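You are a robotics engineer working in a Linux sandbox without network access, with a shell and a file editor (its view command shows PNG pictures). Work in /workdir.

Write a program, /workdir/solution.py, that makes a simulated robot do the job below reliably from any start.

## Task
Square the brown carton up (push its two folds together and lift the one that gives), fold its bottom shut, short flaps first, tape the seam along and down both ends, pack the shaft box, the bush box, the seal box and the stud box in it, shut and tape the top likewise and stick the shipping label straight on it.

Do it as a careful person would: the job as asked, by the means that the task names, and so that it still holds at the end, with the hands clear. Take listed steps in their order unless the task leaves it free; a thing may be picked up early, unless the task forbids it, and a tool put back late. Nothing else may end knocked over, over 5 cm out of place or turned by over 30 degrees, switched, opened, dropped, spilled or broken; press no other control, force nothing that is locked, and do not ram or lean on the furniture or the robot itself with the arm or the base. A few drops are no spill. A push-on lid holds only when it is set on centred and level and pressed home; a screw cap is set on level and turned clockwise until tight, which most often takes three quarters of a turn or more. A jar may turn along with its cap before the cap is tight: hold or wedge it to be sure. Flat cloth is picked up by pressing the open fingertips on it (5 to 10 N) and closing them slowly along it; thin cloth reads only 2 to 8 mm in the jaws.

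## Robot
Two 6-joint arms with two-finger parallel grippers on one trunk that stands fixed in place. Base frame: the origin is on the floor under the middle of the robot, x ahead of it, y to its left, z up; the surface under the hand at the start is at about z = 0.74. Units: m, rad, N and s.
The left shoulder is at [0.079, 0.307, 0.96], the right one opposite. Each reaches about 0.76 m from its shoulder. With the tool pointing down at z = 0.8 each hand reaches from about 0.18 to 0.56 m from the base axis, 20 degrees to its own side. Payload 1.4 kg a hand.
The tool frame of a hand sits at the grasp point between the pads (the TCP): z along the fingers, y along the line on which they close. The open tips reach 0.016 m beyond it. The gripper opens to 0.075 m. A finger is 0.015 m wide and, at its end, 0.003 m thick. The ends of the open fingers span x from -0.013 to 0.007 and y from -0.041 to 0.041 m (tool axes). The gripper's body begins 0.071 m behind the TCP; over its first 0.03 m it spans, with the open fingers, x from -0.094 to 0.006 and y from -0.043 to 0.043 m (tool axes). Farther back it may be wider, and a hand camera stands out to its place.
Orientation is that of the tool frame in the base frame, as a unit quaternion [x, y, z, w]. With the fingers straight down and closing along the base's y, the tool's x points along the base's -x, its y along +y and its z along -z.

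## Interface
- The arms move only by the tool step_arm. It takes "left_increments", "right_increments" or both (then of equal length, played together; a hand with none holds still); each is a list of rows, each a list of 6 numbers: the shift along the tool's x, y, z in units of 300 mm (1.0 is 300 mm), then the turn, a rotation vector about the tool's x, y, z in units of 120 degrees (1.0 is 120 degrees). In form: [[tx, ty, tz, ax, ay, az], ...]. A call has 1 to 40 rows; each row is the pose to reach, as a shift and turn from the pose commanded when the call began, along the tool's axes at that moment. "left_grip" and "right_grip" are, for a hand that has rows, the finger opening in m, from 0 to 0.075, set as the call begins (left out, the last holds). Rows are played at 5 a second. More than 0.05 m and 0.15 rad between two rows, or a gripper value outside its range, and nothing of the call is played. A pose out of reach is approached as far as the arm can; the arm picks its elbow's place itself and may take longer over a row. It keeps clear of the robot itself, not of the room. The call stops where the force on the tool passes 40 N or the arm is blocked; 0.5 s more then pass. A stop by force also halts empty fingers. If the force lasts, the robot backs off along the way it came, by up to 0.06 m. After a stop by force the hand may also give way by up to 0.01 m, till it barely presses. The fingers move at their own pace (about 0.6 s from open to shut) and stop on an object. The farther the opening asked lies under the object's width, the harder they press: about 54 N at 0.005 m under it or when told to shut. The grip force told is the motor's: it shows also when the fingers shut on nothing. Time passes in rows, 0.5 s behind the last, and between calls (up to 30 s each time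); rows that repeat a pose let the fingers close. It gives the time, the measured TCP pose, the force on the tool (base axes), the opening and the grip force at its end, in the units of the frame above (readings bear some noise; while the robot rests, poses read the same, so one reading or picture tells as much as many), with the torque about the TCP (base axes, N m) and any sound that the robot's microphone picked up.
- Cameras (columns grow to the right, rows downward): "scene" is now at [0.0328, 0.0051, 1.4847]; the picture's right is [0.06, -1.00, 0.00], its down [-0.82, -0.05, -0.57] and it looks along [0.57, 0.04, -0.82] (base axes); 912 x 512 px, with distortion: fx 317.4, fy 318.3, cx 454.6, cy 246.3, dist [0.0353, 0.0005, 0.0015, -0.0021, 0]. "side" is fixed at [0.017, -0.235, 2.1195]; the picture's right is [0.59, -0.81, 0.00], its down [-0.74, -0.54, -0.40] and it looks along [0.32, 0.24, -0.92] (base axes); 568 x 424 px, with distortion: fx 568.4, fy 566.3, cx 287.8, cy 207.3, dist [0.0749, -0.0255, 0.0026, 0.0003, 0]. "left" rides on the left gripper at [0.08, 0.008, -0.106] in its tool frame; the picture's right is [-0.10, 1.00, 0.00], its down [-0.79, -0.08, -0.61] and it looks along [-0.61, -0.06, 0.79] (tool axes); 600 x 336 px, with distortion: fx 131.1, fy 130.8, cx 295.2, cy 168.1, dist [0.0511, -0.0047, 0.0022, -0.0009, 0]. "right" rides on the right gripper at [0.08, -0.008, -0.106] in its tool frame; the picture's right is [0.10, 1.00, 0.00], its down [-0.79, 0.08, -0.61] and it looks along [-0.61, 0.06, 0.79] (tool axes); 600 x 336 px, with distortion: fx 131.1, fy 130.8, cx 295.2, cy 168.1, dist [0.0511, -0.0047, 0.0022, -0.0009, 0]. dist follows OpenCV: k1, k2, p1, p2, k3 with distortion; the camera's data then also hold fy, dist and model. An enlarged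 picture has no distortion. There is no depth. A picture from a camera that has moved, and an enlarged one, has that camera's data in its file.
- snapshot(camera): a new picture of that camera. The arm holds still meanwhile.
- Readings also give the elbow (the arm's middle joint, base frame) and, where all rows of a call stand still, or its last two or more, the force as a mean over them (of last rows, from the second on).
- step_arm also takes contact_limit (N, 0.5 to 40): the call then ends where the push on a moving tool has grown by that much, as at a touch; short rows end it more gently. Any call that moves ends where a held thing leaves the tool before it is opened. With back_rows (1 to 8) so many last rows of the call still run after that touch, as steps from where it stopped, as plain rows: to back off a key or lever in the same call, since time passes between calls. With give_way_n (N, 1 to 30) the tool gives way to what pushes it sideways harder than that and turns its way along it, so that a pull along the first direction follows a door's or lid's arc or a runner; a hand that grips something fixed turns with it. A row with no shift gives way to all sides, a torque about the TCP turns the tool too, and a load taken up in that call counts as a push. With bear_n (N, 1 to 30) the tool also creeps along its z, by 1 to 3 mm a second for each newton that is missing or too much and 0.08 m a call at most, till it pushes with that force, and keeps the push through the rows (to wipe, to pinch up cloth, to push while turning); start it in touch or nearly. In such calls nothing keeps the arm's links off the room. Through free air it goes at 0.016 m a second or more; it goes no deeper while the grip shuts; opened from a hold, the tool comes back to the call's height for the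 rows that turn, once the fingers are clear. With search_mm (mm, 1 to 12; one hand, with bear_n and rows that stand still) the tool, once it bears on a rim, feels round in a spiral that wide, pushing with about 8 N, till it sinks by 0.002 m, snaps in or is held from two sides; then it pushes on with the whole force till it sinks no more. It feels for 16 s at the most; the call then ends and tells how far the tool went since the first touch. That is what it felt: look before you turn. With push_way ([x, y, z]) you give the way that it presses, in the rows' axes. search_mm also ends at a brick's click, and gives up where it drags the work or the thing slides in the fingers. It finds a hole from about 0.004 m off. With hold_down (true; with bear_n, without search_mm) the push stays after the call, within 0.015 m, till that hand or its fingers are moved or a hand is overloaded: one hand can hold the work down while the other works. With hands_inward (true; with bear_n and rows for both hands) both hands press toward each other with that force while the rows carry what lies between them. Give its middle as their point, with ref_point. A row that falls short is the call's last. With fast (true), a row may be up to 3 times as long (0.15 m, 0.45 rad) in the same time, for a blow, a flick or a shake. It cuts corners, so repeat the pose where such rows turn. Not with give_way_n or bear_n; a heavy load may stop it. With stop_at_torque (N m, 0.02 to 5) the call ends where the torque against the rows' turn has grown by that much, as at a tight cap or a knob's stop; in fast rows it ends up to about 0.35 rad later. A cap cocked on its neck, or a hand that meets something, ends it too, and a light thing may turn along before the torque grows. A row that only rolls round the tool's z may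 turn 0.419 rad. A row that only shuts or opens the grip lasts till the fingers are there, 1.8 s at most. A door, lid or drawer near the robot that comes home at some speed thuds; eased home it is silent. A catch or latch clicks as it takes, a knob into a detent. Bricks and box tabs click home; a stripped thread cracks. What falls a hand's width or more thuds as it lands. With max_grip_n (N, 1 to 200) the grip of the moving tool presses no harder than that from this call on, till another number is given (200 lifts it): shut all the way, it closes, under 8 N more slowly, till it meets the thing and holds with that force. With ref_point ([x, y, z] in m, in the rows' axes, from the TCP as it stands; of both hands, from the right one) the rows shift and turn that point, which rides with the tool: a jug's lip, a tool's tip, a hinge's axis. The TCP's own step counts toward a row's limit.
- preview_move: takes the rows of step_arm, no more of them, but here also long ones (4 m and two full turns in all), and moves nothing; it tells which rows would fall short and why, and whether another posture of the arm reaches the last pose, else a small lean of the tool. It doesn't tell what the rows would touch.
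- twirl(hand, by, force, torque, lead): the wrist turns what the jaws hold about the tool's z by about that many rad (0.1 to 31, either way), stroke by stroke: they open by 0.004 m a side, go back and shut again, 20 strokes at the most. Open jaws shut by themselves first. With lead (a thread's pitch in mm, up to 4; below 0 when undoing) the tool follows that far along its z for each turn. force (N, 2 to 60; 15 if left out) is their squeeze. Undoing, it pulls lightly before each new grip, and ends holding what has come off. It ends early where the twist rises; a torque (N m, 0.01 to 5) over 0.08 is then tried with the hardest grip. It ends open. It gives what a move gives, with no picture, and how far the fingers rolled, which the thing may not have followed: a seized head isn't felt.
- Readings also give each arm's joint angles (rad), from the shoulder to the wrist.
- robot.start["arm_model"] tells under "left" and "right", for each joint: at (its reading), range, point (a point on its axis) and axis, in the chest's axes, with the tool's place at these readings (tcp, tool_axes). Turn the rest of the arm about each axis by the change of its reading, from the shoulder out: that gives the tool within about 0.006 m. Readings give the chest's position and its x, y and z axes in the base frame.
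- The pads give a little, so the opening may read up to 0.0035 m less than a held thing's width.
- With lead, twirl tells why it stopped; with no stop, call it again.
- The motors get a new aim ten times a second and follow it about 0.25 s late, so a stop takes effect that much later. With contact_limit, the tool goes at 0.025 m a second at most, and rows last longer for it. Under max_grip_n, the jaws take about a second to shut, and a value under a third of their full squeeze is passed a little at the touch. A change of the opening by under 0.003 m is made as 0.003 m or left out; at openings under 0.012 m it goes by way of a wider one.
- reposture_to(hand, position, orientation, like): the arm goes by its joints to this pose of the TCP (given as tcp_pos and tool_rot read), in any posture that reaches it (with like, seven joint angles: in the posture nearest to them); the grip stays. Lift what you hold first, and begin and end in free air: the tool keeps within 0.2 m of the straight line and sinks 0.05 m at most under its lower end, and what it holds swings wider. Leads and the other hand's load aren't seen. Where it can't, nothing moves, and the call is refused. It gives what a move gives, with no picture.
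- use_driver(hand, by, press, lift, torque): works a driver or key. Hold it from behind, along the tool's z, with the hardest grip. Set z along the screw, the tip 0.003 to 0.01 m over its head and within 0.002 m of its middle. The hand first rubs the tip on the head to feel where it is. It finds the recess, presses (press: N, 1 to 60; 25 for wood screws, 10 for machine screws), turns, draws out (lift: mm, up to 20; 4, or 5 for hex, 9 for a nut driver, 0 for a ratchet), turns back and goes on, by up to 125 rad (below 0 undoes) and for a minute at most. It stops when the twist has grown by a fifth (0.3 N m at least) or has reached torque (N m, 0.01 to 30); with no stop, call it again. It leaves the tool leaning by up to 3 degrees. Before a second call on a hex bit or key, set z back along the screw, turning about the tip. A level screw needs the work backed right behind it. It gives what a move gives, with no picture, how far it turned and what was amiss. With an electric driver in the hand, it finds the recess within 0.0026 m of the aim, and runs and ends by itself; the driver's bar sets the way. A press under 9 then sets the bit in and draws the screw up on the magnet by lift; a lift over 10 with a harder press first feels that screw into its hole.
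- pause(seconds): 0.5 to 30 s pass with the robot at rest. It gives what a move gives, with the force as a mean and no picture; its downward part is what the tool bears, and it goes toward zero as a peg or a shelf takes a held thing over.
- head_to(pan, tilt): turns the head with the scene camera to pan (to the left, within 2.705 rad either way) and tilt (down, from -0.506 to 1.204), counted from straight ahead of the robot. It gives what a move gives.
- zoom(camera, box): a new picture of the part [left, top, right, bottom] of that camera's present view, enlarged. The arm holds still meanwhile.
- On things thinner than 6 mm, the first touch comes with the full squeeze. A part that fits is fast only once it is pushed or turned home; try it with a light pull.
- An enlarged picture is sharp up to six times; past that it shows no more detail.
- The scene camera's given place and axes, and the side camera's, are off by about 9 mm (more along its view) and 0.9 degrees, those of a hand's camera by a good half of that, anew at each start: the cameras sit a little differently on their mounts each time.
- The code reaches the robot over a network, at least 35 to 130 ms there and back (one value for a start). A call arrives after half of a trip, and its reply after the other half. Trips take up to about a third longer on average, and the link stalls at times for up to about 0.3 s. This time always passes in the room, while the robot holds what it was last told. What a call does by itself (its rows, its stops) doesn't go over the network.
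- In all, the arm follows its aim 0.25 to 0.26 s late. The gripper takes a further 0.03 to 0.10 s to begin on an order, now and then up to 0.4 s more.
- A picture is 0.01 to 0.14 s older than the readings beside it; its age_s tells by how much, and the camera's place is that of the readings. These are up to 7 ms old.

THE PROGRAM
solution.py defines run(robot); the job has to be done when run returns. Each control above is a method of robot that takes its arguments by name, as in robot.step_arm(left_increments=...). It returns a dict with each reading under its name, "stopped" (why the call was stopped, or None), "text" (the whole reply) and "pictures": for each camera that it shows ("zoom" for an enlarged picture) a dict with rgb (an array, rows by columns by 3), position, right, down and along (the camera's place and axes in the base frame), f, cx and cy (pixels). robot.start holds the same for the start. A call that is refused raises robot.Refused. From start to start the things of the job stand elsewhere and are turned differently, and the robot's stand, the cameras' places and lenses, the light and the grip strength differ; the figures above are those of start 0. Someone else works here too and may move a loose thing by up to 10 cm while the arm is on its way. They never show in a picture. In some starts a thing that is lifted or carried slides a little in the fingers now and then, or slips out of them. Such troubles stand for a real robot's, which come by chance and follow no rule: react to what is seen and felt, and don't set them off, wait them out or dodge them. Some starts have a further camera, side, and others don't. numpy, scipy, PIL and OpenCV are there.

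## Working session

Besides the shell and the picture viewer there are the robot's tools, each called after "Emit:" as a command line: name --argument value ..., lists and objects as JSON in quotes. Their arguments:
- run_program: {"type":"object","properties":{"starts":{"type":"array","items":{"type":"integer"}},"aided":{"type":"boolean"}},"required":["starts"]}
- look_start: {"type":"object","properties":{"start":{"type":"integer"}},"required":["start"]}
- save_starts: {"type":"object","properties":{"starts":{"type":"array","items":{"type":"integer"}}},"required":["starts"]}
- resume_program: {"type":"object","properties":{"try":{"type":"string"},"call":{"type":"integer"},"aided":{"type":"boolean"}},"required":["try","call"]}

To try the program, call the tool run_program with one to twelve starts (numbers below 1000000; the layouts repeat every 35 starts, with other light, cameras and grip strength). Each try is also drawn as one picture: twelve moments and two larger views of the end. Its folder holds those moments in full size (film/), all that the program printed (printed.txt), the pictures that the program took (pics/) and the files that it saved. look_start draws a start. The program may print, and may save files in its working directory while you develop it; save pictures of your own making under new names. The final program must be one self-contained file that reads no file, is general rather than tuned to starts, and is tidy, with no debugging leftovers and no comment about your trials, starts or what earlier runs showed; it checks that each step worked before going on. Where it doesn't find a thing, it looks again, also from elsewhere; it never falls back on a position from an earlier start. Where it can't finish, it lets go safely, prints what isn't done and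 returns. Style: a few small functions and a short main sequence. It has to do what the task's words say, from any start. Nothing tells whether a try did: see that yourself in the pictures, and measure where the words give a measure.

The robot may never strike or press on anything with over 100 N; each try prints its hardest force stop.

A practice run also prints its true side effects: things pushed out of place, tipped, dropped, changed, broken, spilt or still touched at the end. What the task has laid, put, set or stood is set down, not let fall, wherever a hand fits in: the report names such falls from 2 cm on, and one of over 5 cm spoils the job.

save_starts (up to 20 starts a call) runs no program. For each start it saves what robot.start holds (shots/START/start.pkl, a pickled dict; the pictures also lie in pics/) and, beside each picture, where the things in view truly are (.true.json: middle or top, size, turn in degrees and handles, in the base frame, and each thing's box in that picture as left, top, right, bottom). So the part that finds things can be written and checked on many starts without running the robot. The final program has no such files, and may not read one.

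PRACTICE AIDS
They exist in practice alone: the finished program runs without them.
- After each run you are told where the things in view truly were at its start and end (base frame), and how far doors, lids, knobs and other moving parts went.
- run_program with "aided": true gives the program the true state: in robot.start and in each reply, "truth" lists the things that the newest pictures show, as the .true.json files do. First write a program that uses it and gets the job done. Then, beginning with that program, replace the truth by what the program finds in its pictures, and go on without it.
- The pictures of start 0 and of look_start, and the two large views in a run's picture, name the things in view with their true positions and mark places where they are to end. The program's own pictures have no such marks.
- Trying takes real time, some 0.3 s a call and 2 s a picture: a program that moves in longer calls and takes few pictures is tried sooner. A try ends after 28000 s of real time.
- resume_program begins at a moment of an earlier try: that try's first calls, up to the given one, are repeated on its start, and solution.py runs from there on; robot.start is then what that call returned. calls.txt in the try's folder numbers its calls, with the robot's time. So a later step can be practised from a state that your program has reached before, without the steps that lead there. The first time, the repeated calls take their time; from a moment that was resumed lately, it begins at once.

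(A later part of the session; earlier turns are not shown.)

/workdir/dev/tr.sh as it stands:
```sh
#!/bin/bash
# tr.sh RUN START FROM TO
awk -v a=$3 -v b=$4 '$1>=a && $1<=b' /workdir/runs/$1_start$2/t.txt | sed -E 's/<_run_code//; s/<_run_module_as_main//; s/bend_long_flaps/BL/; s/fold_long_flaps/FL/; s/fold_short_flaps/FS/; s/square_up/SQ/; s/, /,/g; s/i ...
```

```bash
cd /workdir && sed -n 355,478p runs/088_start175/o.txt | cut -c1-230
```

```text
== 12 packing the stud box: call 609 t 992 cpu 113 real 3810
   match [ 0.459  0.151 -2.116  2.051 -0.269  3.072 -0.352  0.338] 0.8 0.7 top open @610
   match [ 0.458  0.15  -2.091  1.57  -0.567  3.034  0.172 -1.537] 0.8 1.0 top open @612
carton top open (0.459 0.152 -1) 0.792 89 off [-0.5 -2.1  0.  -1.1] {'near': -2, 'far': -1, 'left': -1, 'right': 0} [-1, 3, 0, -2] skew 1.6
   match [ 0.407  0.128 18.144  1.671  1.164  0.524  0.353  1.684] 0.73 0.77 top open @626
carton top open (0.408 0.127 19) 0.792 89 off [-0.7  0.2  0.  -1.1] {'near': 0, 'far': -1, 'left': -1, 'right': 0} [1, 1, 0, 2] skew 1.7
   match [0.326 0.566 2.   ] 0.91 0.35 stud box @627
   match [0.326 0.566 2.   ] 0.95 1.0 stud box @629
stud box (0.327 0.569 1) 0 off [-1.4 -2.5  0.   1. ]
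   match [ 0.324  0.569 -0.5  ] 1.0 0.89 stud box @631
has_moved stud box False 3
lowered stud box -0.036 0.018414802698548997
lowered stud box -0.043 0.017614802698548974
  in shaf [ 38. -67.  32.] 85 0 bush [-33. -76.  24.] -88 0 seal [-39.  14.  19.] -49 4 stud [-38.  30.  47.] -75 4
is_packed stud box True True carton moved [-3.7  0.1  0.   2.1]
== 13 folding the short top flaps: call 660 t 1059 cpu 118 real 4055
   match [ 0.404  0.125 19.757  0.303 -0.587  1.744  0.348  0.66 ] 0.74 0.85 top open @661
carton top open (0.404 0.128 20) 0.792 89 off [ 0.8 -2.7  0.  -0.5] {'near': 0, 'far': -1, 'left': -1, 'right': -1} [-1, 2, 0, 1] skew 0.3
 bend -5 0
 bend 9 3
 bend 23 7
 bend 36 6
 bend 50 1
 bend 64 3
 bend 78 0
 bend 92 3
 bend 106 2
 bend 120 2
 bend 134 10
 bend 144 17
 bend 146 16
 bend 146 15
 bend 146 16
 bend 146 16
 bend 146 16
 bend 146 16
 bend 146 16
 bend 146 12
 bend 146 14
 bend 146 17
 bend 146 17
 bend 146 16
 bend 146 14
 bend 146 15
   match [ 0.403  0.126 19.364 -0.539 71.265 99.321 -0.297 -0.321] 0.78 0.81 top folded @701
held (0.402 0.128 21) off [ 0.7 -1.4  0.  -1.2]
   match [ 0.409  0.128 19.222  1.837 82.022 99.03   0.854 22.458] 0.91 1.0 top folded @723
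carton top folded (0.407 0.128 20) 0.792 88 off [ 1.7 -0.   0.  -0.9] {'near': 20, 'far': -1, 'left': 77, 'right': 92} [82, 99, 1, 22] skew 1.8
== 14 folding the long top flaps: call 723 t 1179 cpu 125 real 4550
   match [ 0.409  0.128 19.057  2.061 82.594 99.863  0.852 21.892] 0.91 1.0 top folded @724
carton top folded (0.407 0.128 20) 0.792 88 off [ 1.7 -0.   0.  -1.1] {'near': 20, 'far': -1, 'left': 77, 'right': 92} [83, 100, 1, 22] skew 2.1
   match [ 0.476  0.002 61.271  1.01  76.968 91.508  2.91  21.753] 0.92 0.98 top folded @739
carton top folded (0.476 0.003 62) 0.792 88 off [-0.4 -0.5  0.  -0.6] {'near': 20, 'far': 0, 'left': 77, 'right': 88} [77, 92, 3, 22] skew 1.0
astray -0.004021654891758625
 bend -2 7
 bend 11 15
 bend 17 17
 bend 20 18
 bend 22 18
 bend 24 19
 bend 24 19
 bend 25 20
 bend 25 20
 bend 17 52
 bend 17 47
 bend 17 45
 bend 17 44
  STOP 763 stopped in row 10 (right hand): the force on the tool passed its limit at 40 N (the readings are fro []
   match [ 0.601  0.142 10.439  0.891 83.962 90.371  3.067 22.113] 0.94 1.0 top folded @770
carton top folded (0.600 0.143 12) 0.792 89 off [ 1.7 -0.9  0.  -1.3] {'near': 20, 'far': 1, 'left': 80, 'right': 85} [84, 90, 3, 22] skew 0.9
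   match [ 0.419  0.126 17.624  0.839 89.942 90.595  2.476 21.324] 0.91 0.79 top folded @784
carton top folded (0.419 0.125 19) 0.792 89 off [-0.4  0.5  0.  -1.2] {'near': 19, 'far': 1, 'left': 80, 'right': 85} [90, 91, 2, 21] skew 0.8
 bend 70 -1
 bend 84 2
 bend 98 2
 bend 112 2
 bend 126 7
 bend 139 14
 bend 145 16
 bend 146 16
 bend 146 15
 bend 146 15
 bend 146 16
 bend 146 16
 bend 146 16
 bend 146 16
 bend 146 15
 bend 146 15
 bend 146 17
   match [ 0.42   0.124 17.894  0.252 83.346 93.043  2.498 50.77 ] 0.91 0.81 top folded @812
held (0.418 0.126 19) off [ 1.9 -1.6  0.  -0.8]
   match [ 0.419  0.125 18.61   1.943 85.29  89.051  3.165 26.83 ] 0.93 1.0 top folded @834
carton top folded (0.417 0.126 20) 0.792 88 off [ 2.1 -0.7  0.  -1.3] {'near': 25, 'far': 1, 'left': 80, 'right': 88} [85, 89, 3, 27] skew 1.9
   match [ 0.475 -0.002 60.914  1.13  77.292 89.892  4.043 26.688] 0.91 0.98 top folded @848
carton top folded (0.475 -0.002 61) 0.792 88 off [-0.2  0.7  0.  -0.4] {'near': 25, 'far': 1, 'left': 80, 'right': 88} [77, 90, 4, 27] skew 1.1
astray -0.0025617112439365597
 bend -1 5
 bend 13 14
 bend 19 17
 bend 23 17
 bend 26 18
 bend 28 18
 bend 29 19
 bend 31 19
 bend 32 19
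 bend 33 18
 bend 35 19
 bend 36 18
 bend 38 18
 bend 40 16
 bend 44 15
 bend 48 -1
 bend 62 -7
 bend 76 1
 bend 88 0
 bend 22 -2
 bend 36 -5
 bend 50 -4
 bend 64 -3
 bend 78 -5
 bend 88 3
   match [ 0.477 -0.005 61.897 -1.432 85.381 92.491 54.501 52.803] 0.96 1.0 top folded @892
carton top folded (0.477 -0.005 62) 0.792 90 off [-0.2 -0.1  0.  -0.5] {'near': 52, 'far': 53, 'left': 88, 'right': 88} [85, 92, 55, 53] skew -1.4
== 15 taping the top: call 892 t 1456 cpu 144 real 5637
```

```bash
cd /workdir && for r in $(ls runs | sed 's/_.*//' | sort -u | tail -32); do n=$(ls -d runs/${r}_* | wc -l); f=$(ls runs/${r}_*/o.txt 2>/dev/null | head -1); [ -n "$f" ] && echo "$r n=$n $(grep '^== ' $f | tail -1 | cut -c1-100)"; done; echo; grep -nE "^carton|^== " runs/088_start162/o.txt | sed -n '/== 8/,/== 13/p' | cut -c1-200; awk '$1>=462 && $1<=612' runs/088_start162/t.txt | grep -E 'btf=' | sed -E 's/<_run_code//; s/<_run_module_as_main//' | cut -c1-150 | head -30
```

```text
057 n=1 
058 n=1 
059 n=1 
060 n=1 
061 n=1 
062 n=1 == 0 looking over the table: call 0 t 0 cpu 1
063 n=1 == 0 looking over the table: call 0 t 0 cpu 0
064 n=12 == 1 end: call 19
065 n=1 == 0 looking over the table: call 0 t 0 cpu 0
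066 n=1 == 1 end: call 11
067 n=1 == 1 readying the tape gun: call 5 t 9 cpu 1
068 n=6 == 3 squaring the carton: call 60 t 113 cpu 6 real 489
069 n=6 == 6 folding the long bottom flaps: call 114 t 294 cpu 7 real 1334
070 n=5 == 3 squaring the carton: call 50 t 106 cpu 11 real 312
071 n=5 == 2 clearing the table: call 30 t 54 cpu 2 real 208
072 n=5 == 2 clearing the table: call 32 t 55 cpu 2 real 266
073 n=8 == 2 clearing the table: call 32 t 55 cpu 2 real 214
076 n=12 == 5 folding the short bottom flaps: call 187 t 322 cpu 19 real 1292
077 n=3 == 1 end: call 23 t 46 real 126
078 n=12 == 8 turning it upright: call 305 t 485 cpu 19 real 2489
080 n=2 == 2 end: call 59 t 76 real 274
081 n=12 == 5 folding the short bottom flaps: call 210 t 277 cpu 29 real 1196
082 n=10 == 4 end: call 114 t 156 real 841
083 n=12 == 7 taping the bottom: call 270 t 436 cpu 51 real 1699
084 n=12 == 16 taping the top: call 781 t 1043 cpu 264 real 4253
085 n=1 == 1 end: call 22 t 11 real 74
086 n=1 == 1 end: call 22 t 12 real 76
087 n=12 == 19 end: call 894 t 1414 real 6314
088 n=12 == 17 sticking the label on: call 792 t 1275 cpu 141 real 4871

324:== 8 standing it upright: call 462 t 713 cpu 96 real 2746
329:carton bottom shut (0.433 -0.098 55) 0.876 88 off [-1.1 -0.9  0.   1.2] {'far': 90, 'left': 99, 'near': 90, 'right': 99} [] skew -4.8
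331:carton bottom shut (0.420 -0.010 10) 0.876 88 off [-1.5 -1.3  0.   1.2] {'far': 90, 'left': 99, 'near': 90, 'right': 99} [] skew -1.5
333:carton bottom shut (0.441 0.004 3) 0.876 88 off [-1.2 -0.1  0.   1.2] {'far': 90, 'left': 99, 'near': 90, 'right': 99} [] skew -1.6
343:carton tipped (0.448 0.005 -3) 0.829 88 off [-1.5  3.1  0.  -0. ] {} [] skew 87.7
355:carton top open (0.444 0.005 -3) 0.792 88 off [ 2.4 -0.6  0.  -1.2] {'near': 5, 'left': 2, 'far': 0, 'right': 0} [2, 2, 3, 3] skew 2.4
356:== 9 packing the shaft box: call 522 t 818 cpu 108 real 3107
358:carton top open (0.444 0.005 -3) 0.792 88 off [ 1.7 -1.   0.  -1.3] {'near': 5, 'left': 2, 'far': 0, 'right': 0} [2, 2, 3, 3] skew 2.2
366:== 10 packing the bush box: call 546 t 850 cpu 111 real 3223
369:carton top open (0.459 -0.005 2) 0.792 88 off [ 0.6 -0.2  0.  -0.9] {'near': 5, 'left': -1, 'far': 0, 'right': 0} [-1, 2, 2, 4] skew 1.7
377:== 11 packing the seal box: call 572 t 891 cpu 114 real 3368
380:carton top open (0.460 -0.006 3) 0.792 88 off [ 1.9 -0.7  0.  -0.8] {'near': 5, 'left': -1, 'far': 0, 'right': 0} [0, 2, 3, 3] skew 1.9
393:== 12 packing the stud box: call 610 t 936 cpu 118 real 3567
396:carton top open (0.470 -0.012 6) 0.792 88 off [-1.8  1.5  0.  -0.8] {'near': 5, 'left': 1, 'far': -2, 'right': 0} [4, 1, 0, 4] skew 2.2
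398:carton top open (0.435 -0.004 4) 0.792 88 off [ 0.1 -0.9  0.  -0.1] {'near': 5, 'left': 1, 'far': -1, 'right': 0} [2, 2, -1, 4] skew 1.0
409:== 13 folding the short top flaps: call 662 t 1005 cpu 124 real 3831
490 759 travel<turn_over<stand_upright C[441, 4, 876]/3/0 bbf=90 btf=5 bw=92 fbf=90 lbf=99 rbf=99 L[36, 143, 134]F[0, 0, 0]o13   
491 765 travel<turn_over<stand_upright C[441, 4, 876]/3/0 bbf=90 btf=5 bw=92 lbf=99 rbf=99 R[44, -142, 133]F[1, 1, -1]o13   
492 766 turn_over<stand_upright<attempt C[443, 7, 876]/3/0 bbf=90 btf=5 bw=92 lbf=99 rbf=99 L[35, 124, 127]F[0, -3, 1]o13 R[41, -130, 127]F[0, 3, 1]o1
494 767 turn_over<stand_upright<attempt C[443, 8, 879]/2/1 bbf=90 btf=5 bw=92 lbf=99 rbf=99 L[34, 122, 130]F[0, -7, 0]o13 R[41, -128, 129]F[1, 8, 0]o1
495 769 insist<turn_over<stand_upright C[442, 7, 886]/3/6 bbf=90 btf=5 bw=92 lbf=99 rbf=99 L[34, 122, 142]F[-1, -6, 1]o13 R[41, -129, 142]F[0, 6, 1]o1
496 772 insist<turn_over<stand_upright C[465, 6, 900]/-0/85 bbf=90 btf=5 bw=92 lbf=98 rbf=98 L[0, 123, 204]F[1, -7, 1]o13 R[8, -127, 206]F[1, 6, 1]o13
497 775 insist<turn_over<stand_upright C[454, 2, 846]/-3/82 bbf=90 btf=5 bw=92 lbf=98 rbf=98 L[-15, 123, 155]F[0, -7, 0]o13 R[-4, -126, 158]F[0, 5, 0]
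499 777 insist<turn_over<stand_upright C[448, 5, 830]/-2/90 bbf=90 btf=5 bw=92 lbf=98 rbf=98 L[-8, 120, 143]F[0, -6, -4]o13 R[-1, -129, 134]F[0, 6, -1
504 784 travel<turn_over<stand_upright C[448, 5, 829]/-3/90 bbf=90 btf=5 bw=92 lbf=98 rbf=98 L[39, 138, 105]F[-7, 5, 1]o13 shaf[606, 373, 765]/-27/0  
505 790 travel<turn_over<stand_upright C[448, 5, 829]/-3/90 bbf=90 btf=5 bw=92 lbf=98 rbf=98 R[27, -139, 94]F[1, 1, 0]o13 shaf[607, 375, 765]/-28/0  
518 810 travel<retire<how_it_lies C[444, 5, 792]/-3/0 bbf=90 btf=5 bw=92 fbf=90 lbf=96 rbf=96 L[-276, 613, 241]F[0, 0, 1]o13   
531 838 travel<lower_box<persist C[445, 4, 792]/-3/0 bbf=90 btf=5 bw=92 fbf=90 L[-8, -56, 212]F[-1, 1, 5]o52 shaf[435, -30, 960]/-91/0  
532 838 track<lower_box<persist C[445, 4, 792]/-3/0 bbf=90 btf=5 bw=92 fbf=90 L[-7, -55, 212]F[-1, 1, 5]o52   
534 840 track<lower_box<persist C[444, 5, 792]/-3/0 bbf=90 btf=5 bw=92 fbf=90 rbf=96 L[0, -58, 165]F[0, 0, 4]o52 shaf[442, -33, 915]/-91/5  
535 841 track<lower_box<persist C[444, 5, 792]/-3/0 bbf=90 btf=5 bw=92 fbf=90 lbf=96 rbf=96 L[14, -60, 100]F[0, 0, 3]o52 shaf[455, -37, 850]/-91/5  
536 842 track<lower_box<persist C[451, 0, 792]/-0/0 bbf=90 btf=5 bw=92 fbf=90 lbf=96 rbf=96 L[26, -57, 71]F[0, 0, 4]o52 shaf[476, -39, 821]/-91/6  
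537 843 track<lower_box<persist C[452, 0, 792]/-0/0 bbf=90 btf=5 bw=92 fbf=90 lbf=96 rbf=96 L[27, -57, 60]F[0, 0, 3]o52 shaf[477, -39, 810]/-91/6  
539 844 track<lower_box<persist C[452, 0, 792]/-0/0 bbf=90 btf=5 bw=92 fbf=90 lbf=96 rbf=96 L[26, -57, 55]F[0, 0, 3]o52 shaf[477, -38, 805]/-91/6  
540 845 track<lower_box<persist C[452, 0, 792]/-0/0 bbf=90 btf=5 bw=92 fbf=90 lbf=96 rbf=96 L[25, -63, 35]F[0, 0, 3]o52 shaf[478, -44, 786]/-91/6  
541 846 lower_box<persist<pack C[454, -2, 792]/0/0 bbf=90 btf=5 bw=92 fbf=90 lbf=96 rbf=96 L[26, -65, 33]F[0, -1, 1]o52 shaf[482, -46, 784]/-91/5  
542 847 grip<release<lower_box C[458, -5, 792]/2/0 bbf=90 btf=5 bw=92 fbf=90 lbf=96 rbf=90 L[20, -64, 34]F[0, -1, 1]o64 shaf[483, -48, 773]/-92/0  
544 850 insist<lower_box<persist C[459, -5, 792]/2/0 bbf=90 btf=5 bw=92 rbf=90 L[-22, -50, 231]F[0, 1, 1]o64 shaf[479, -45, 772]/-86/0  
557 878 travel<lower_box<persist C[459, -5, 792]/2/0 bbf=90 btf=5 bw=92 fbf=90 L[-5, -57, 209]F[0, 0, 3]o46 bush[457, -50, 951]/-88/3  
558 879 track<lower_box<persist C[459, -5, 792]/2/0 bbf=90 btf=5 bw=92 fbf=90 L[-5, -57, 209]F[0, 0, 3]o46   
560 880 track<lower_box<persist C[458, -5, 792]/2/0 bbf=90 btf=5 bw=92 fbf=90 rbf=90 L[0, -61, 152]F[0, 0, 1]o46 bush[460, -56, 896]/-88/6  
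561 882 track<lower_box<persist C[458, -5, 792]/2/0 bbf=90 btf=5 bw=92 fbf=90 lbf=96 rbf=90 L[-10, -59, 91]F[0, 0, 3]o46 bush[453, -52, 835]/-87/8  
562 882 track<lower_box<persist C[458, -5, 792]/2/0 bbf=90 btf=5 bw=92 fbf=90 lbf=96 rbf=90 L[-36, -62, 75]F[0, 0, 3]o46 bush[427, -56, 818]/-88/8  
563 883 track<lower_box<persist C[458, -5, 792]/2/0 bbf=90 btf=5 bw=92 fbf=90 lbf=96 rbf=90 L[-37, -64, 60]F[1, -2, -2]o46 bush[427, -59, 805]/-87/7  
565 884 track<lower_box<persist C[461, -6, 792]/2/0 bbf=90 btf=5 bw=92 fbf=90 lbf=96 L[-40, -61, 48]F[2, -2, -4]o46 bush[424, -58, 794]/-87/7  
566 886 track<lower_box<persist C[462, -6, 792]/2/0 bbf=90 btf=5 bw=92 fbf=90 lbf=96 L[-40, -66, 20]F[2, -2, -3]o46 shaf[495, -48, 772]/-92/0 bush[427
```

```bash
cd /workdir && sed -n 370,400p runs/088_start152/o.txt | cut -c1-230;  grep -nE "^== 1[2-4]" runs/088_start152/o.txt; sed -n '/^== 13/,/^== 14/p' runs/088_start152/o.txt | cut -c1-200 | tail -8
```

```text
 bend 75 14
 bend 81 8
 bend 88 9
 bend 88 8
 bend 88 8
 bend 88 8
 bend 88 8
 bend 88 8
 bend 88 8
 bend 88 8
 bend 22 35
 bend 22 14
 bend 28 2
 bend 42 -47
 bend 56 -2
 bend 70 0
 bend 84 1
 bend 88 3
   match [ 0.396 -0.119 66.724  0.582 79.445 87.994 -0.557 28.146] 0.94 1.0 top folded @681
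carton top folded (0.394 -0.117 67) 0.792 89 off [ 2.  -1.8  0.  -0.8] {'left': 83, 'far': -2, 'near': 27, 'right': 86} [79, 88, -1, 28] skew 0.6
   match [ 0.354 -0.126 -1.427 -1.841 33.611 89.722  0.583 72.298] 0.29 1.0 top folded @696
   match [  0.353  -0.127  -1.668  -2.04   32.936 108.633   0.009  68.668] 0.3 1.0 top folded @698
   match [ 0.394 -0.125 69.247  1.202 75.826 87.521  2.783 27.932] 0.93 1.0 top folded @700
carton top folded (0.391 -0.125 71) 0.792 89 off [ 2.7  0.8  0.  -1.3] {'left': 84, 'far': 2, 'near': 27, 'right': 86} [76, 88, 3, 28] skew 1.2
astray -0.15695454683911836
   match [ 0.381 -0.143  0.265 -5.371 24.41  78.132 25.62  88.958] 0.28 1.0 top folded @715
   match [   0.39    -0.134 -107.19     1.055   86.876   78.823   29.692    0.842] 0.89 1.0 top folded @717
carton top folded (0.389 -0.132 74) 0.792 89 off [ 1.  -1.3  0.  -1.2] {'left': 84, 'far': 2, 'near': 27, 'right': 86} [87, 79, 30, 1] skew 1.1
  VISION BAD flap far 717
  VISION BAD flap near 717
astray 0.3313924578923556
318:== 12 packing the stud box: call 520 t 827 cpu 91 real 3223
334:== 13 folding the short top flaps: call 571 t 897 cpu 97 real 3496
355:== 14 folding the long top flaps: call 619 t 1004 cpu 103 real 3960
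 bend 146 8
 bend 146 8
 bend 146 1
   match [ 0.434  0.066  8.3    2.156 85.624 95.417  0.36  -1.956] 0.76 0.91 top folded @597
held (0.429 0.067 9) off [ 4.5 -1.8  0.  -1. ]
   match [ 0.443  0.067  9.829  2.346 84.636 93.612 -0.047 28.623] 0.93 1.0 top folded @619
carton top folded (0.438 0.069 11) 0.792 88 off [ 5.6 -1.2  0.  -1.1] {'left': 83, 'far': -1, 'near': 26, 'right': 88} [85, 94, 0, 29] skew 2.3
== 14 folding the long top flaps: call 619 t 1004 cpu 103 real 3960
```

```bash
cd /workdir && sed -n 355,372p runs/088_start152/o.txt | cut -c1-200; dev/tr.sh 088 152 620 717 150 | cut -c1-175
```

```text
== 14 folding the long top flaps: call 619 t 1004 cpu 103 real 3960
   match [ 0.443  0.068  9.767  2.14  84.179 93.765  0.037 27.637] 0.93 1.0 top folded @620
carton top folded (0.438 0.069 11) 0.792 88 off [ 5.5 -0.9  0.  -1.1] {'left': 83, 'far': -1, 'near': 26, 'right': 88} [84, 94, 0, 28] skew 2.1
   match [ 0.463 -0.035 53.049  1.175 83.706 92.937  0.01  27.259] 0.94 0.98 top folded @635
carton top folded (0.460 -0.032 54) 0.792 88 off [ 3.1 -2.9  0.  -0.9] {'left': 83, 'far': -1, 'near': 26, 'right': 88} [84, 93, 0, 27] skew 1.2
astray 0.000511740192731952
 bend -5 4
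 bend 9 0
 bend 23 3
 bend 37 9
 bend 48 14
 bend 54 15
 bend 60 14
 bend 65 14
 bend 71 16
 bend 75 14
 bend 81 8
 bend 88 9
621 1012 travel<take_flap<swing_to C[440,69,792]/11/0 btf=26 bw=92 fbf=90 lbf=90 ltf=83 rtf=88 L[91,47,205]F[0,-1,0]o70
622 1012 track<take_flap<swing_to C[440,69,792]/11/0 btf=26 bw=92 fbf=90 lbf=90 ltf=83 rtf=88 L[91,46,192]F[0,-1,-1]o70
623 1013 track<take_flap<swing_to C[440,69,792]/11/0 btf=26 bw=92 fbf=90 lbf=90 ltf=83 rtf=88 L[92,45,166]F[0,-1,-1]o70
624 1015 grip<take_flap<swing_to C[439,68,792]/12/0 btf=26 bw=92 fbf=90 ftf=-6 lbf=90 ltf=83 rtf=88 L[93,43,165]F[0,-1,-1]o3 stud[394,137,761]/-77/0
625 1016 track<swing_to<FL C[444,51,792]/19/0 btf=26 bw=92 fbf=90 ftf=-5 lbf=90 ltf=83 rtf=88 L[90,43,168]F[0,-2,-2]o3 shaf[490,20,772]/98/0 bush[429,
626 1018 track<swing_to<FL C[443,22,792]/29/0 btf=26 bw=92 fbf=90 ftf=-6 lbf=90 ltf=83 rtf=88 L[91,44,169]F[0,-1,-2]o3 shaf[494,-1,772]/107/0 bush[442
627 1019 track<swing_to<FL C[442,0,793]/36/0 bbf=90 btf=26 bw=92 fbf=90 ftf=-6 lbf=90 ltf=83 rtf=88 L[91,45,171]F[2,0,-3]o3 shaf[496,-16,772]/115/0 bu
628 1020 track<swing_to<FL C[445,-22,792]/44/0 bbf=90 btf=26 bw=92 fbf=90 ftf=-5 lbf=90 ltf=83 rtf=88 L[90,48,173]F[3,0,-4]o3 shaf[501,-30,772]/123/0 
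629 1021 track<swing_to<FL C[460,-32,792]/54/0 bbf=90 btf=26 bw=92 fbf=90 ftf=-3 lbf=90 ltf=83 rtf=88 L[85,49,174]F[3,-1,-5]o3 shaf[516,-32,772]/133/0
630 1022 track<swing_to<FL C[460,-32,792]/54/0 bbf=90 btf=26 bw=92 fbf=90 ftf=-3 lbf=90 ltf=83 rtf=88 L[85,49,174]F[3,0,-6]o3
631 1023 grip<leave_flap<swing_to C[460,-32,792]/54/0 bbf=90 btf=26 bw=92 fbf=90 lbf=90 ltf=83 rtf=88 L[96,72,147]F[1,-2,-4]o50
632 1024 shift<leave_flap<swing_to C[460,-32,792]/54/0 bbf=90 btf=26 bw=92 fbf=90 lbf=90 ltf=83 rtf=88 L[95,74,163]F[0,1,1]o50
633 1026 track<leave_flap<swing_to C[460,-32,792]/54/0 bbf=90 btf=26 bw=92 fbf=90 lbf=90 ltf=83 rtf=88 L[84,56,211]F[0,2,2]o50
634 1026 track<leave_flap<swing_to C[460,-32,792]/54/0 bbf=90 btf=26 bw=92 fbf=90 lbf=90 ltf=83 rtf=88 L[84,56,217]F[0,1,1]o50
636 1032 travel<BL<FL C[460,-34,792]/54/0 bbf=90 btf=26 bw=92 ltf=83 rbf=90 rtf=88 R[-87,-3,180]F[1,0,-1]o40
637 1036 travel<BL<FL C[458,-35,792]/54/0 bbf=90 btf=26 bw=92 fbf=90 ltf=83 rtf=88 L[126,-7,173]F[0,0,0]o0
638 1037 track<BL<FL C[460,-34,792]/54/0 bbf=90 btf=26 bw=92 ltf=83 rbf=90 rtf=88 R[-81,-2,149]F[3,-1,-3]o40
639 1038 track<BL<FL C[460,-34,792]/54/0 bbf=90 btf=26 bw=92 fbf=90 ltf=83 rtf=88 L[101,-4,168]F[0,0,1]o0
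640 1039 track<bend<BL C[460,-34,792]/54/0 bbf=90 btf=26 bw=92 ltf=83 rbf=90 rtf=88 L[99,-6,169]F[0,0,1]o0 R[-70,-1,135]F[3,-1,-2]o40
642 1040 track<bend<BL C[460,-34,792]/54/0 bbf=90 btf=29 bw=92 ltf=83 rbf=90 rtf=88 L[81,-5,173]F[-2,0,0]o0 R[-67,-2,139]F[4,-1,-2]o40
643 1041 track<bend<BL C[459,-35,792]/54/0 bbf=90 btf=32 bw=92 fbf=90 ftf=6 ltf=84 rtf=88 L[74,-8,166]F[-5,0,-1]o0 R[-62,-3,143]F[4,-1,-1]o40
644 1042 track<bend<BL C[456,-39,792]/56/0 bbf=90 btf=35 bw=92 fbf=90 ftf=8 ltf=84 rtf=88 L[70,-9,162]F[-7,0,-3]o0 R[-58,-3,142]F[3,0,0]o40 shaf[513,-
645 1043 track<bend<BL C[456,-40,792]/57/0 bbf=90 btf=35 bw=91 fbf=90 ftf=12 ltf=84 rtf=88 L[64,-9,158]F[-10,-2,-6]o0 R[-59,-3,141]F[1,0,0]o40 seal[40
647 1044 track<bend<BL C[455,-42,792]/56/0 bbf=90 btf=35 bw=91 fbf=90 ftf=16 ltf=84 rtf=87 L[60,-10,155]F[-12,-3,-9]o0 R[-58,-2,141]F[3,0,-2]o40 shaf[
648 1045 track<bend<BL C[455,-43,792]/56/0 bbf=90 btf=36 bw=91 fbf=90 ftf=17 ltf=85 rtf=87 L[63,-12,146]F[-11,-2,-9]o0 R[-57,-2,141]F[4,1,-3]o40
649 1046 track<bend<BL C[454,-43,792]/56/0 bbf=90 btf=36 bw=91 fbf=90 ftf=17 ltf=85 rtf=87 L[65,-13,140]F[-12,-1,-9]o0 R[-57,-1,141]F[5,1,-4]o40
650 1047 track<bend<BL C[454,-43,792]/56/0 bbf=90 btf=37 bw=91 fbf=90 ftf=17 ltf=85 rtf=87 L[65,-14,136]F[-12,-2,-10]o0 R[-58,-1,140]F[6,1,-6]o40
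652 1048 track<bend<BL C[454,-43,792]/56/0 bbf=90 btf=38 bw=91 fbf=90 ftf=16 ltf=85 rtf=88 L[67,-15,130]F[-12,-1,-10]o0 R[-56,-1,140]F[6,1,-6]o40
653 1048 track<bend<BL C[452,-46,792]/57/0 bbf=90 btf=42 bw=91 fbf=90 ftf=8 ltf=86 rtf=88 L[72,-16,118]F[-12,0,-8]o0 R[-54,0,138]F[5,1,-6]o40 shaf[510
654 1049 track<bend<BL C[452,-46,792]/57/0 bbf=90 btf=42 bw=91 fbf=90 ftf=8 ltf=86 rtf=88 L[72,-16,116]F[-13,-1,-9]o0 R[-54,-1,138]F[5,1,-5]o40
655 1050 track<bend<BL C[452,-46,792]/57/0 bbf=90 btf=42 bw=91 fbf=90 ftf=8 ltf=86 rtf=88 L[73,-16,115]F[-12,-1,-9]o0 R[-54,0,138]F[5,2,-5]o40
657 1051 track<bend<BL C[452,-46,792]/57/0 bbf=90 btf=42 bw=91 fbf=90 ftf=8 ltf=86 rtf=88 L[73,-16,115]F[-12,-1,-10]o0 R[-54,0,138]F[5,2,-5]o40
658 1052 track<bend<BL C[452,-46,792]/57/0 bbf=90 btf=42 bw=91 fbf=90 ftf=8 ltf=86 rtf=88 L[73,-16,115]F[-12,-1,-10]o0 R[-54,0,138]F[5,2,-5]o40
659 1053 track<bend<BL C[452,-46,792]/57/0 bbf=90 btf=42 bw=91 fbf=90 ftf=8 ltf=86 rtf=88 L[73,-16,115]F[-12,-1,-10]o0 R[-54,0,138]F[5,2,-5]o40
660 1053 track<bend<BL C[452,-46,792]/57/0 bbf=90 btf=42 bw=91 fbf=90 ftf=8 ltf=86 rtf=88 L[73,-16,115]F[-12,-1,-10]o0 R[-54,0,138]F[5,2,-5]o40
662 1054 track<bend<BL C[452,-46,792]/57/0 bbf=90 btf=42 bw=91 fbf=90 ftf=8 ltf=86 rtf=88 L[73,-16,115]F[-12,-1,-10]o0 R[-54,0,138]F[5,2,-5]o40
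663 1055 track<bend<BL C[452,-46,792]/57/0 bbf=90 btf=42 bw=91 fbf=90 ftf=8 ltf=86 rtf=88 L[73,-16,115]F[-12,-1,-10]o0 R[-54,0,139]F[5,2,-5]o40
664 1057 BL<FL<attempt C[452,-46,792]/57/0 bbf=90 btf=42 bw=91 fbf=90 ftf=8 ltf=86 rtf=88 L[76,-14,113]F[-6,-1,-13]o0
665 1058 track<BL<FL C[452,-46,792]/57/0 btf=26 bw=91 fbf=90 ftf=8 lbf=90 ltf=84 rtf=86 R[-56,-2,167]F[0,1,1]o40
666 1059 track<bend<BL C[452,-46,792]/57/0 btf=28 bw=91 fbf=90 ftf=8 lbf=90 ltf=84 rtf=86 L[76,-13,113]F[-6,-1,-12]o0 R[-51,0,169]F[2,0,-1]o40
668 1060 track<bend<BL C[437,-64,792]/58/0 bbf=90 btf=45 bw=91 fbf=90 ftf=5 lbf=90 ltf=86 rtf=88 L[72,-10,108]F[-11,0,-11]o0 R[-31,0,161]F[4,0,-2]o40 
669 1061 track<bend<BL C[430,-74,792]/60/0 bbf=90 btf=55 bw=91 fbf=90 ftf=5 lbf=90 ltf=87 rtf=88 L[71,-10,108]F[-12,1,-11]o0 R[-10,-1,160]F[6,0,-2]o40
670 1062 track<bend<BL C[397,-124,792]/72/0 bbf=90 btf=27 fbf=90 lbf=90 ltf=84 rbf=90 rtf=86 L[76,24,71]F[-1,1,0]o0 R[78,-21,162]F[2,0,-1]o40 shaf[451
671 1064 track<bend<BL C[396,-127,792]/72/0 btf=27 bw=91 fbf=90 ftf=2 ltf=84 rbf=90 rtf=86 L[134,-22,60]F[1,0,1]o0 R[78,-23,140]F[1,0,-1]o40
673 1065 track<bend<BL C[395,-128,792]/71/0 bbf=90 btf=27 bw=91 fbf=90 ltf=84 rbf=90 rtf=86 L[137,-24,62]F[1,0,1]o0 R[79,-25,124]F[2,-1,-2]o40
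674 1065 track<bend<BL C[393,-118,792]/67/0 bbf=90 btf=27 bw=91 fbf=90 ftf=-7 ltf=84 rbf=90 rtf=86 L[131,-22,63]F[1,0,1]o0 R[82,-28,113]F[2,-1,-4]o40 
675 1066 track<bend<BL C[393,-119,792]/67/0 bbf=90 btf=27 fbf=90 ftf=-9 lbf=90 ltf=84 rbf=90 rtf=87 L[130,-21,64]F[1,0,1]o0 R[85,-28,112]F[3,-1,-6]o40
676 1068 BL<FL<attempt C[393,-119,792]/67/0 bbf=90 btf=27 fbf=90 ftf=-10 lbf=90 ltf=84 rbf=90 rtf=99 R[73,-19,94]F[0,0,-9]o40
677 1072 BL<FL<attempt C[393,-119,792]/67/0 bbf=90 btf=27 fbf=90 ftf=-10 lbf=90 ltf=83 rbf=90 rtf=99 L[131,-21,64]F[0,0,1]o0 R[73,-19,94]F[0,0,-9]o40
678 1075 BL<FL<attempt C[394,-117,792]/67/0 bbf=90 btf=27 bw=91 fbf=90 ltf=83 rtf=86 L[189,-55,189]F[0,0,0]o0 R[18,-12,187]F[-2,1,1]o40
679 1081 travel<retire<FL C[394,-117,792]/67/0 bbf=90 btf=27 bw=91 fbf=90 ltf=83 rtf=86 L[620,465,242]F[0,0,1]o0
680 1085 travel<retire<FL C[394,-117,792]/67/0  R[-548,-19,245]F[0,0,-1]o40
682 1092 travel<take_flap<swing_to C[391,-123,792]/70/0 btf=27 bw=91 fbf=90 ftf=6 lbf=90 ltf=83 rtf=86 L[105,37,203]F[-1,1,1]o70 shaf[447,-103,772]/14
683 1093 track<take_flap<swing_to C[391,-123,792]/70/0 btf=27 bw=91 fbf=90 ftf=8 lbf=90 ltf=83 rtf=86 L[103,35,199]F[-2,-2,-3]o70
684 1094 track<take_flap<swing_to C[392,-123,792]/71/0 btf=27 fbf=90 ftf=14 lbf=90 ltf=84 rbf=90 rtf=86 L[97,30,184]F[-3,-4,-7]o70
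685 1096 grip<take_flap<swing_to C[392,-122,792]/71/0 bbf=90 btf=27 bw=91 fbf=90 lbf=90 ltf=84 rtf=86 L[90,39,163]F[0,0,-1]o0
686 1097 track<swing_to<on_bench C[392,-123,792]/71/0 btf=27 fbf=90 lbf=90 ltf=84 rbf=90 rtf=86 L[129,28,154]F[0,0,0]o0
687 1099 track<swing_to<on_bench C[392,-123,792]/71/0 btf=27 fbf=90 lbf=90 ltf=84 rbf=90 rtf=86 L[168,-1,168]F[0,-1,-1]o0
688 1100 track<swing_to<on_bench C[392,-123,792]/71/0 fbf=90 lbf=90 ltf=84 rbf=90 rtf=86 L[196,-20,165]F[0,0,-1]o0
689 1101 track<swing_to<on_bench C[392,-123,792]/71/0 fbf=90 ltf=84 rbf=90 rtf=86 L[220,-36,165]F[0,-1,-1]o0
690 1103 track<swing_to<on_bench C[392,-123,792]/71/0 fbf=90 ltf=84 rbf=90 rtf=86 L[240,-55,163]F[0,0,0]o0
691 1103 track<swing_to<on_bench C[392,-123,792]/71/0 fbf=90 ltf=84 rbf=90 rtf=86 L[240,-54,165]F[0,0,0]o0
692 1105 grip<leave_flap<swing_to C[392,-123,792]/71/0 fbf=90 ltf=84 rbf=90 rtf=86 L[239,-55,166]F[0,0,0]o50
693 1106 shift<leave_flap<swing_to C[391,-125,792]/71/0 btf=27 fbf=90 ltf=84 rbf=90 rtf=86 L[241,-53,180]F[0,0,1]o50
694 1107 track<leave_flap<swing_to C[391,-125,792]/71/0 btf=27 fbf=90 ltf=84 rtf=86 L[242,-54,212]F[0,0,1]o50
695 1108 track<leave_flap<swing_to C[391,-125,792]/71/0 btf=27 fbf=90 ltf=84 rtf=86 L[242,-55,217]F[1,0,1]o50
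697 1114 travel<retire<sightings C[391,-125,792]/71/0  L[651,428,243]F[0,1,0]o50
701 1123 travel<take_flap<swing_to C[389,-130,792]/74/0 btf=27 bw=91 fbf=90 ftf=7 lbf=90 ltf=84 rtf=86 L[102,34,207]F[-2,1,0]o69 shaf[443,-106,772]/15
702 1124 track<take_flap<swing_to C[389,-130,792]/74/0 btf=27 bw=91 fbf=90 ftf=9 lbf=90 ltf=84 rtf=86 L[100,32,203]F[-2,-2,-3]o69
703 1125 track<take_flap<swing_to C[389,-130,792]/74/0 btf=27 bw=91 fbf=90 ftf=14 lbf=90 ltf=84 rtf=86 L[95,28,188]F[-3,-4,-8]o69
704 1126 grip<take_flap<swing_to C[389,-128,792]/74/0 bbf=90 btf=27 bw=91 fbf=90 ftf=3 lbf=90 ltf=84 rtf=86 L[90,37,164]F[-1,0,-1]o0
705 1128 track<swing_to<on_bench C[390,-130,792]/74/0 btf=27 fbf=90 lbf=90 ltf=84 rbf=90 rtf=86 L[130,24,152]F[0,0,0]o0
706 1130 track<swing_to<on_bench C[390,-130,792]/74/0 btf=27 fbf=90 lbf=90 ltf=84 rbf=90 rtf=86 L[168,-5,169]F[0,-1,-1]o0
707 1131 track<swing_to<on_bench C[390,-130,792]/74/0 fbf=90 lbf=90 ltf=84 rbf=90 rtf=86 L[198,-26,165]F[0,-1,-1]o0
708 1132 track<swing_to<on_bench C[390,-130,792]/74/0 fbf=90 ltf=84 rbf=90 rtf=86 L[221,-47,164]F[0,-1,-1]o0
709 1134 track<swing_to<on_bench C[389,-132,792]/74/0 btf=27 fbf=90 ltf=84 rbf=90 rtf=86 L[245,-66,164]F[0,0,0]o0
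710 1134 track<swing_to<on_bench C[389,-132,792]/74/0 btf=27 fbf=90 ltf=84 rbf=90 rtf=86 L[244,-66,166]F[0,0,-1]o0
711 1136 grip<leave_flap<swing_to C[389,-132,792]/74/0 btf=27 fbf=90 ltf=84 rbf=90 rtf=86 L[244,-66,164]F[0,0,0]o50
712 1137 shift<leave_flap<swing_to C[389,-132,792]/74/0 btf=27 fbf=90 ltf=84 rbf=90 rtf=86 L[243,-64,177]F[1,1,2]o50
713 1138 track<leave_flap<swing_to C[389,-132,792]/74/0 fbf=90 ltf=84 rbf=90 rtf=86 L[242,-62,211]F[1,1,1]o50
714 1139 track<leave_flap<swing_to C[389,-132,792]/74/0 fbf=90 ltf=84 rbf=90 rtf=86 L[244,-64,217]F[1,0,1]o50
716 1146 travel<retire<sightings C[389,-132,792]/74/0  L[684,390,243]F[0,0,1]o50
```

```bash
cd /workdir && awk '$1<=490' runs/088_start162/t.txt | grep -E 'btf=' | sed -E 's/<_run_code//; s/<_run_module_as_main//' | cut -c1-170 | awk 'NR<=6 || NR%12==0' | head -24; sed -n '/^== 3/,/^== 4/p' runs/088_start162/o.txt | grep -vE 'match' | cut -c1-150 | head -70
```

```text
326 527 track<swing_to<fold_long_flaps C[428, -78, 887]/41/7 bbf=5 btf=4 bw=91 lbf=99 rbf=100 L[84, 11, 261]F[2, 0, -2]o3   
327 528 track<swing_to<fold_long_flaps C[427, -98, 888]/53/7 bbf=8 btf=5 bw=91 lbf=99 rbf=100 L[82, 13, 260]F[2, 1, -3]o3   
328 529 track<swing_to<fold_long_flaps C[428, -97, 888]/53/8 bbf=8 btf=5 bw=91 lbf=99 rbf=100 L[82, 13, 259]F[3, 1, -4]o3   
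329 530 grip<leave_flap<swing_to C[438, -87, 888]/56/9 btf=2 bw=92 lbf=99 rbf=99 L[85, 18, 248]F[0, -1, -3]o50   
348 554 bend_long_flaps<fold_long_flaps<attempt C[434, -96, 876]/55/0 bbf=90 btf=2 bw=92 fbf=5 lbf=99 rbf=99 L[23, 6, 195]F[-1, -1, -12]o0   
490 759 travel<turn_over<stand_upright C[441, 4, 876]/3/0 bbf=90 btf=5 bw=92 fbf=90 lbf=99 rbf=99 L[36, 143, 134]F[0, 0, 0]o13   
== 3 squaring the carton: call 122 t 186 cpu 49 real 713
tube (0.428 0.110 6) 2.0 off [-1.9 -0.6  0.  -0. ] -0.0
tube (0.428 0.110 6) 2.0 off [-1.9 -1.6  0.  -0.2] 0.9
shaft box (0.597 0.366 -27) 0 off [-2.1 -1.8  0.   1. ]
bush box (0.634 0.266 50) 0 off [-2.  -1.2  0.  -1.5]
seal box (0.314 0.437 2) 0 off [-1.5 -1.8  0.  -1. ]
stud box (0.264 0.348 -89) 0 off [ 0.  -0.8  0.  -3. ]
has_moved shaft box True 3
shaft box (0.597 0.366 -27) 0 off [-2.1 -1.8  0.  -1. ]
bush box (0.634 0.266 50) 0 off [-2.  -1.2  0.  -1.5]
seal box (0.314 0.437 2) 0 off [-1.5 -1.8  0.  -1. ]
stud box (0.264 0.348 -89) 0 off [ 0.  -0.8  0.  -3. ]
has_moved shaft box False 3
shaft box (0.596 0.366 -27) 0 off [-1.7 -1.8  0.   0. ]
bush box (0.634 0.266 50) 0 off [-2.  -1.2  0.  -1.5]
seal box (0.314 0.437 2) 0 off [-2.1 -1.8  0.  -0.5]
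stud box (0.264 0.348 -89) 0 off [ 0.  -0.8  0.  -3. ]
has_moved shaft box False 2
shaft box (0.597 0.367 -27) 0 off [-2.1 -1.7  0.   0. ]
bush box (0.634 0.266 50) 0 off [-2.  -1.2  0.  -1.5]
seal box (0.314 0.437 2) 0 off [-2.1 -1.8  0.  -0.5]
stud box (0.264 0.348 -89) 0 off [ 0.  -0.8  0.  -3. ]
has_moved shaft box False 3
shaft box (0.597 0.367 -27) 0 off [-2.7 -2.2  0.   0. ]
bush box (0.634 0.266 50) 0 off [-2.  -1.2  0.  -1.5]
seal box (0.314 0.437 2) 0 off [-2.1 -1.8  0.  -0.5]
stud box (0.264 0.348 -89) 0 off [ 0.  -0.8  0.  -3. ]
has_moved shaft box False 3
shaft box (0.595 0.367 -27) 0 off [-1.8 -1.7  0.   0. ]
bush box (0.634 0.266 50) 0 off [-2.  -1.2  0.  -1.5]
seal box (0.314 0.437 2) 0 off [-2.1 -1.8  0.  -0.5]
stud box (0.264 0.348 -89) 0 off [ 0.  -0.8  0.  -3. ]
has_moved shaft box False 2
shaft box (0.594 0.366 -27) 0 off [-2.  -1.8  0.   0. ]
bush box (0.634 0.266 50) 0 off [-2.  -1.2  0.  -1.5]
seal box (0.314 0.437 2) 0 off [-2.1 -1.8  0.  -1. ]
stud box (0.264 0.348 -89) 0 off [ 0.  -0.8  0.  -3. ]
has_moved shaft box False 3
shaft box (0.594 0.366 -27) 0 off [-1.4 -1.8  0.   0.5]
bush box (0.634 0.266 50) 0 off [-2.  -1.2  0.  -1.5]
seal box (0.314 0.437 2) 0 off [-2.1 -1.8  0.  -0.5]
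stud box (0.264 0.348 -89) 0 off [ 0.  -0.8  0.  -3. ]
has_moved shaft box False 2
shaft box (0.597 0.366 -27) 0 off [-1.  -1.2  0.   0.5]
bush box (0.634 0.266 50) 0 off [-2.  -1.2  0.  -1.5]
seal box (0.314 0.437 2) 0 off [-2.1 -1.8  0.  -0.5]
stud box (0.264 0.348 -89) 0 off [ 0.  -0.8  0.  -3. ]
left in the way []
tube (0.428 0.110 6) 2.0 off [-1.8 -0.8  0.   0. ] 0.0
hover 0.0059900974233026965 -0.00040000000000006523 0.7371266869567739
crack 8.5 -6.8
crack 26.5 -9.2
crack 40.0 -20.4
crack 62.6 -50.6
lift 75 89.8 [-0.002  0.011  0.012] [-0.005  0.001 -0.002] 0.31
lift 105 115.0 [-0.005  0.006  0.001] [-0.004  0.002 -0.003] 0.247
lift 120 128.2 [-0.005  0.006 -0.   ] [-0.004  0.002 -0.003] 0.21
lift 130 135.0 [-0.001 -0.003  0.006] [-0.003  0.003 -0.004] 0.197
tube (0.432 0.118 6) 93.8 off [-3.4 -1.   0.   0.1] -0.5
== 4 turning it bottom up: call 277 t 417 cpu 71 real 1538
```

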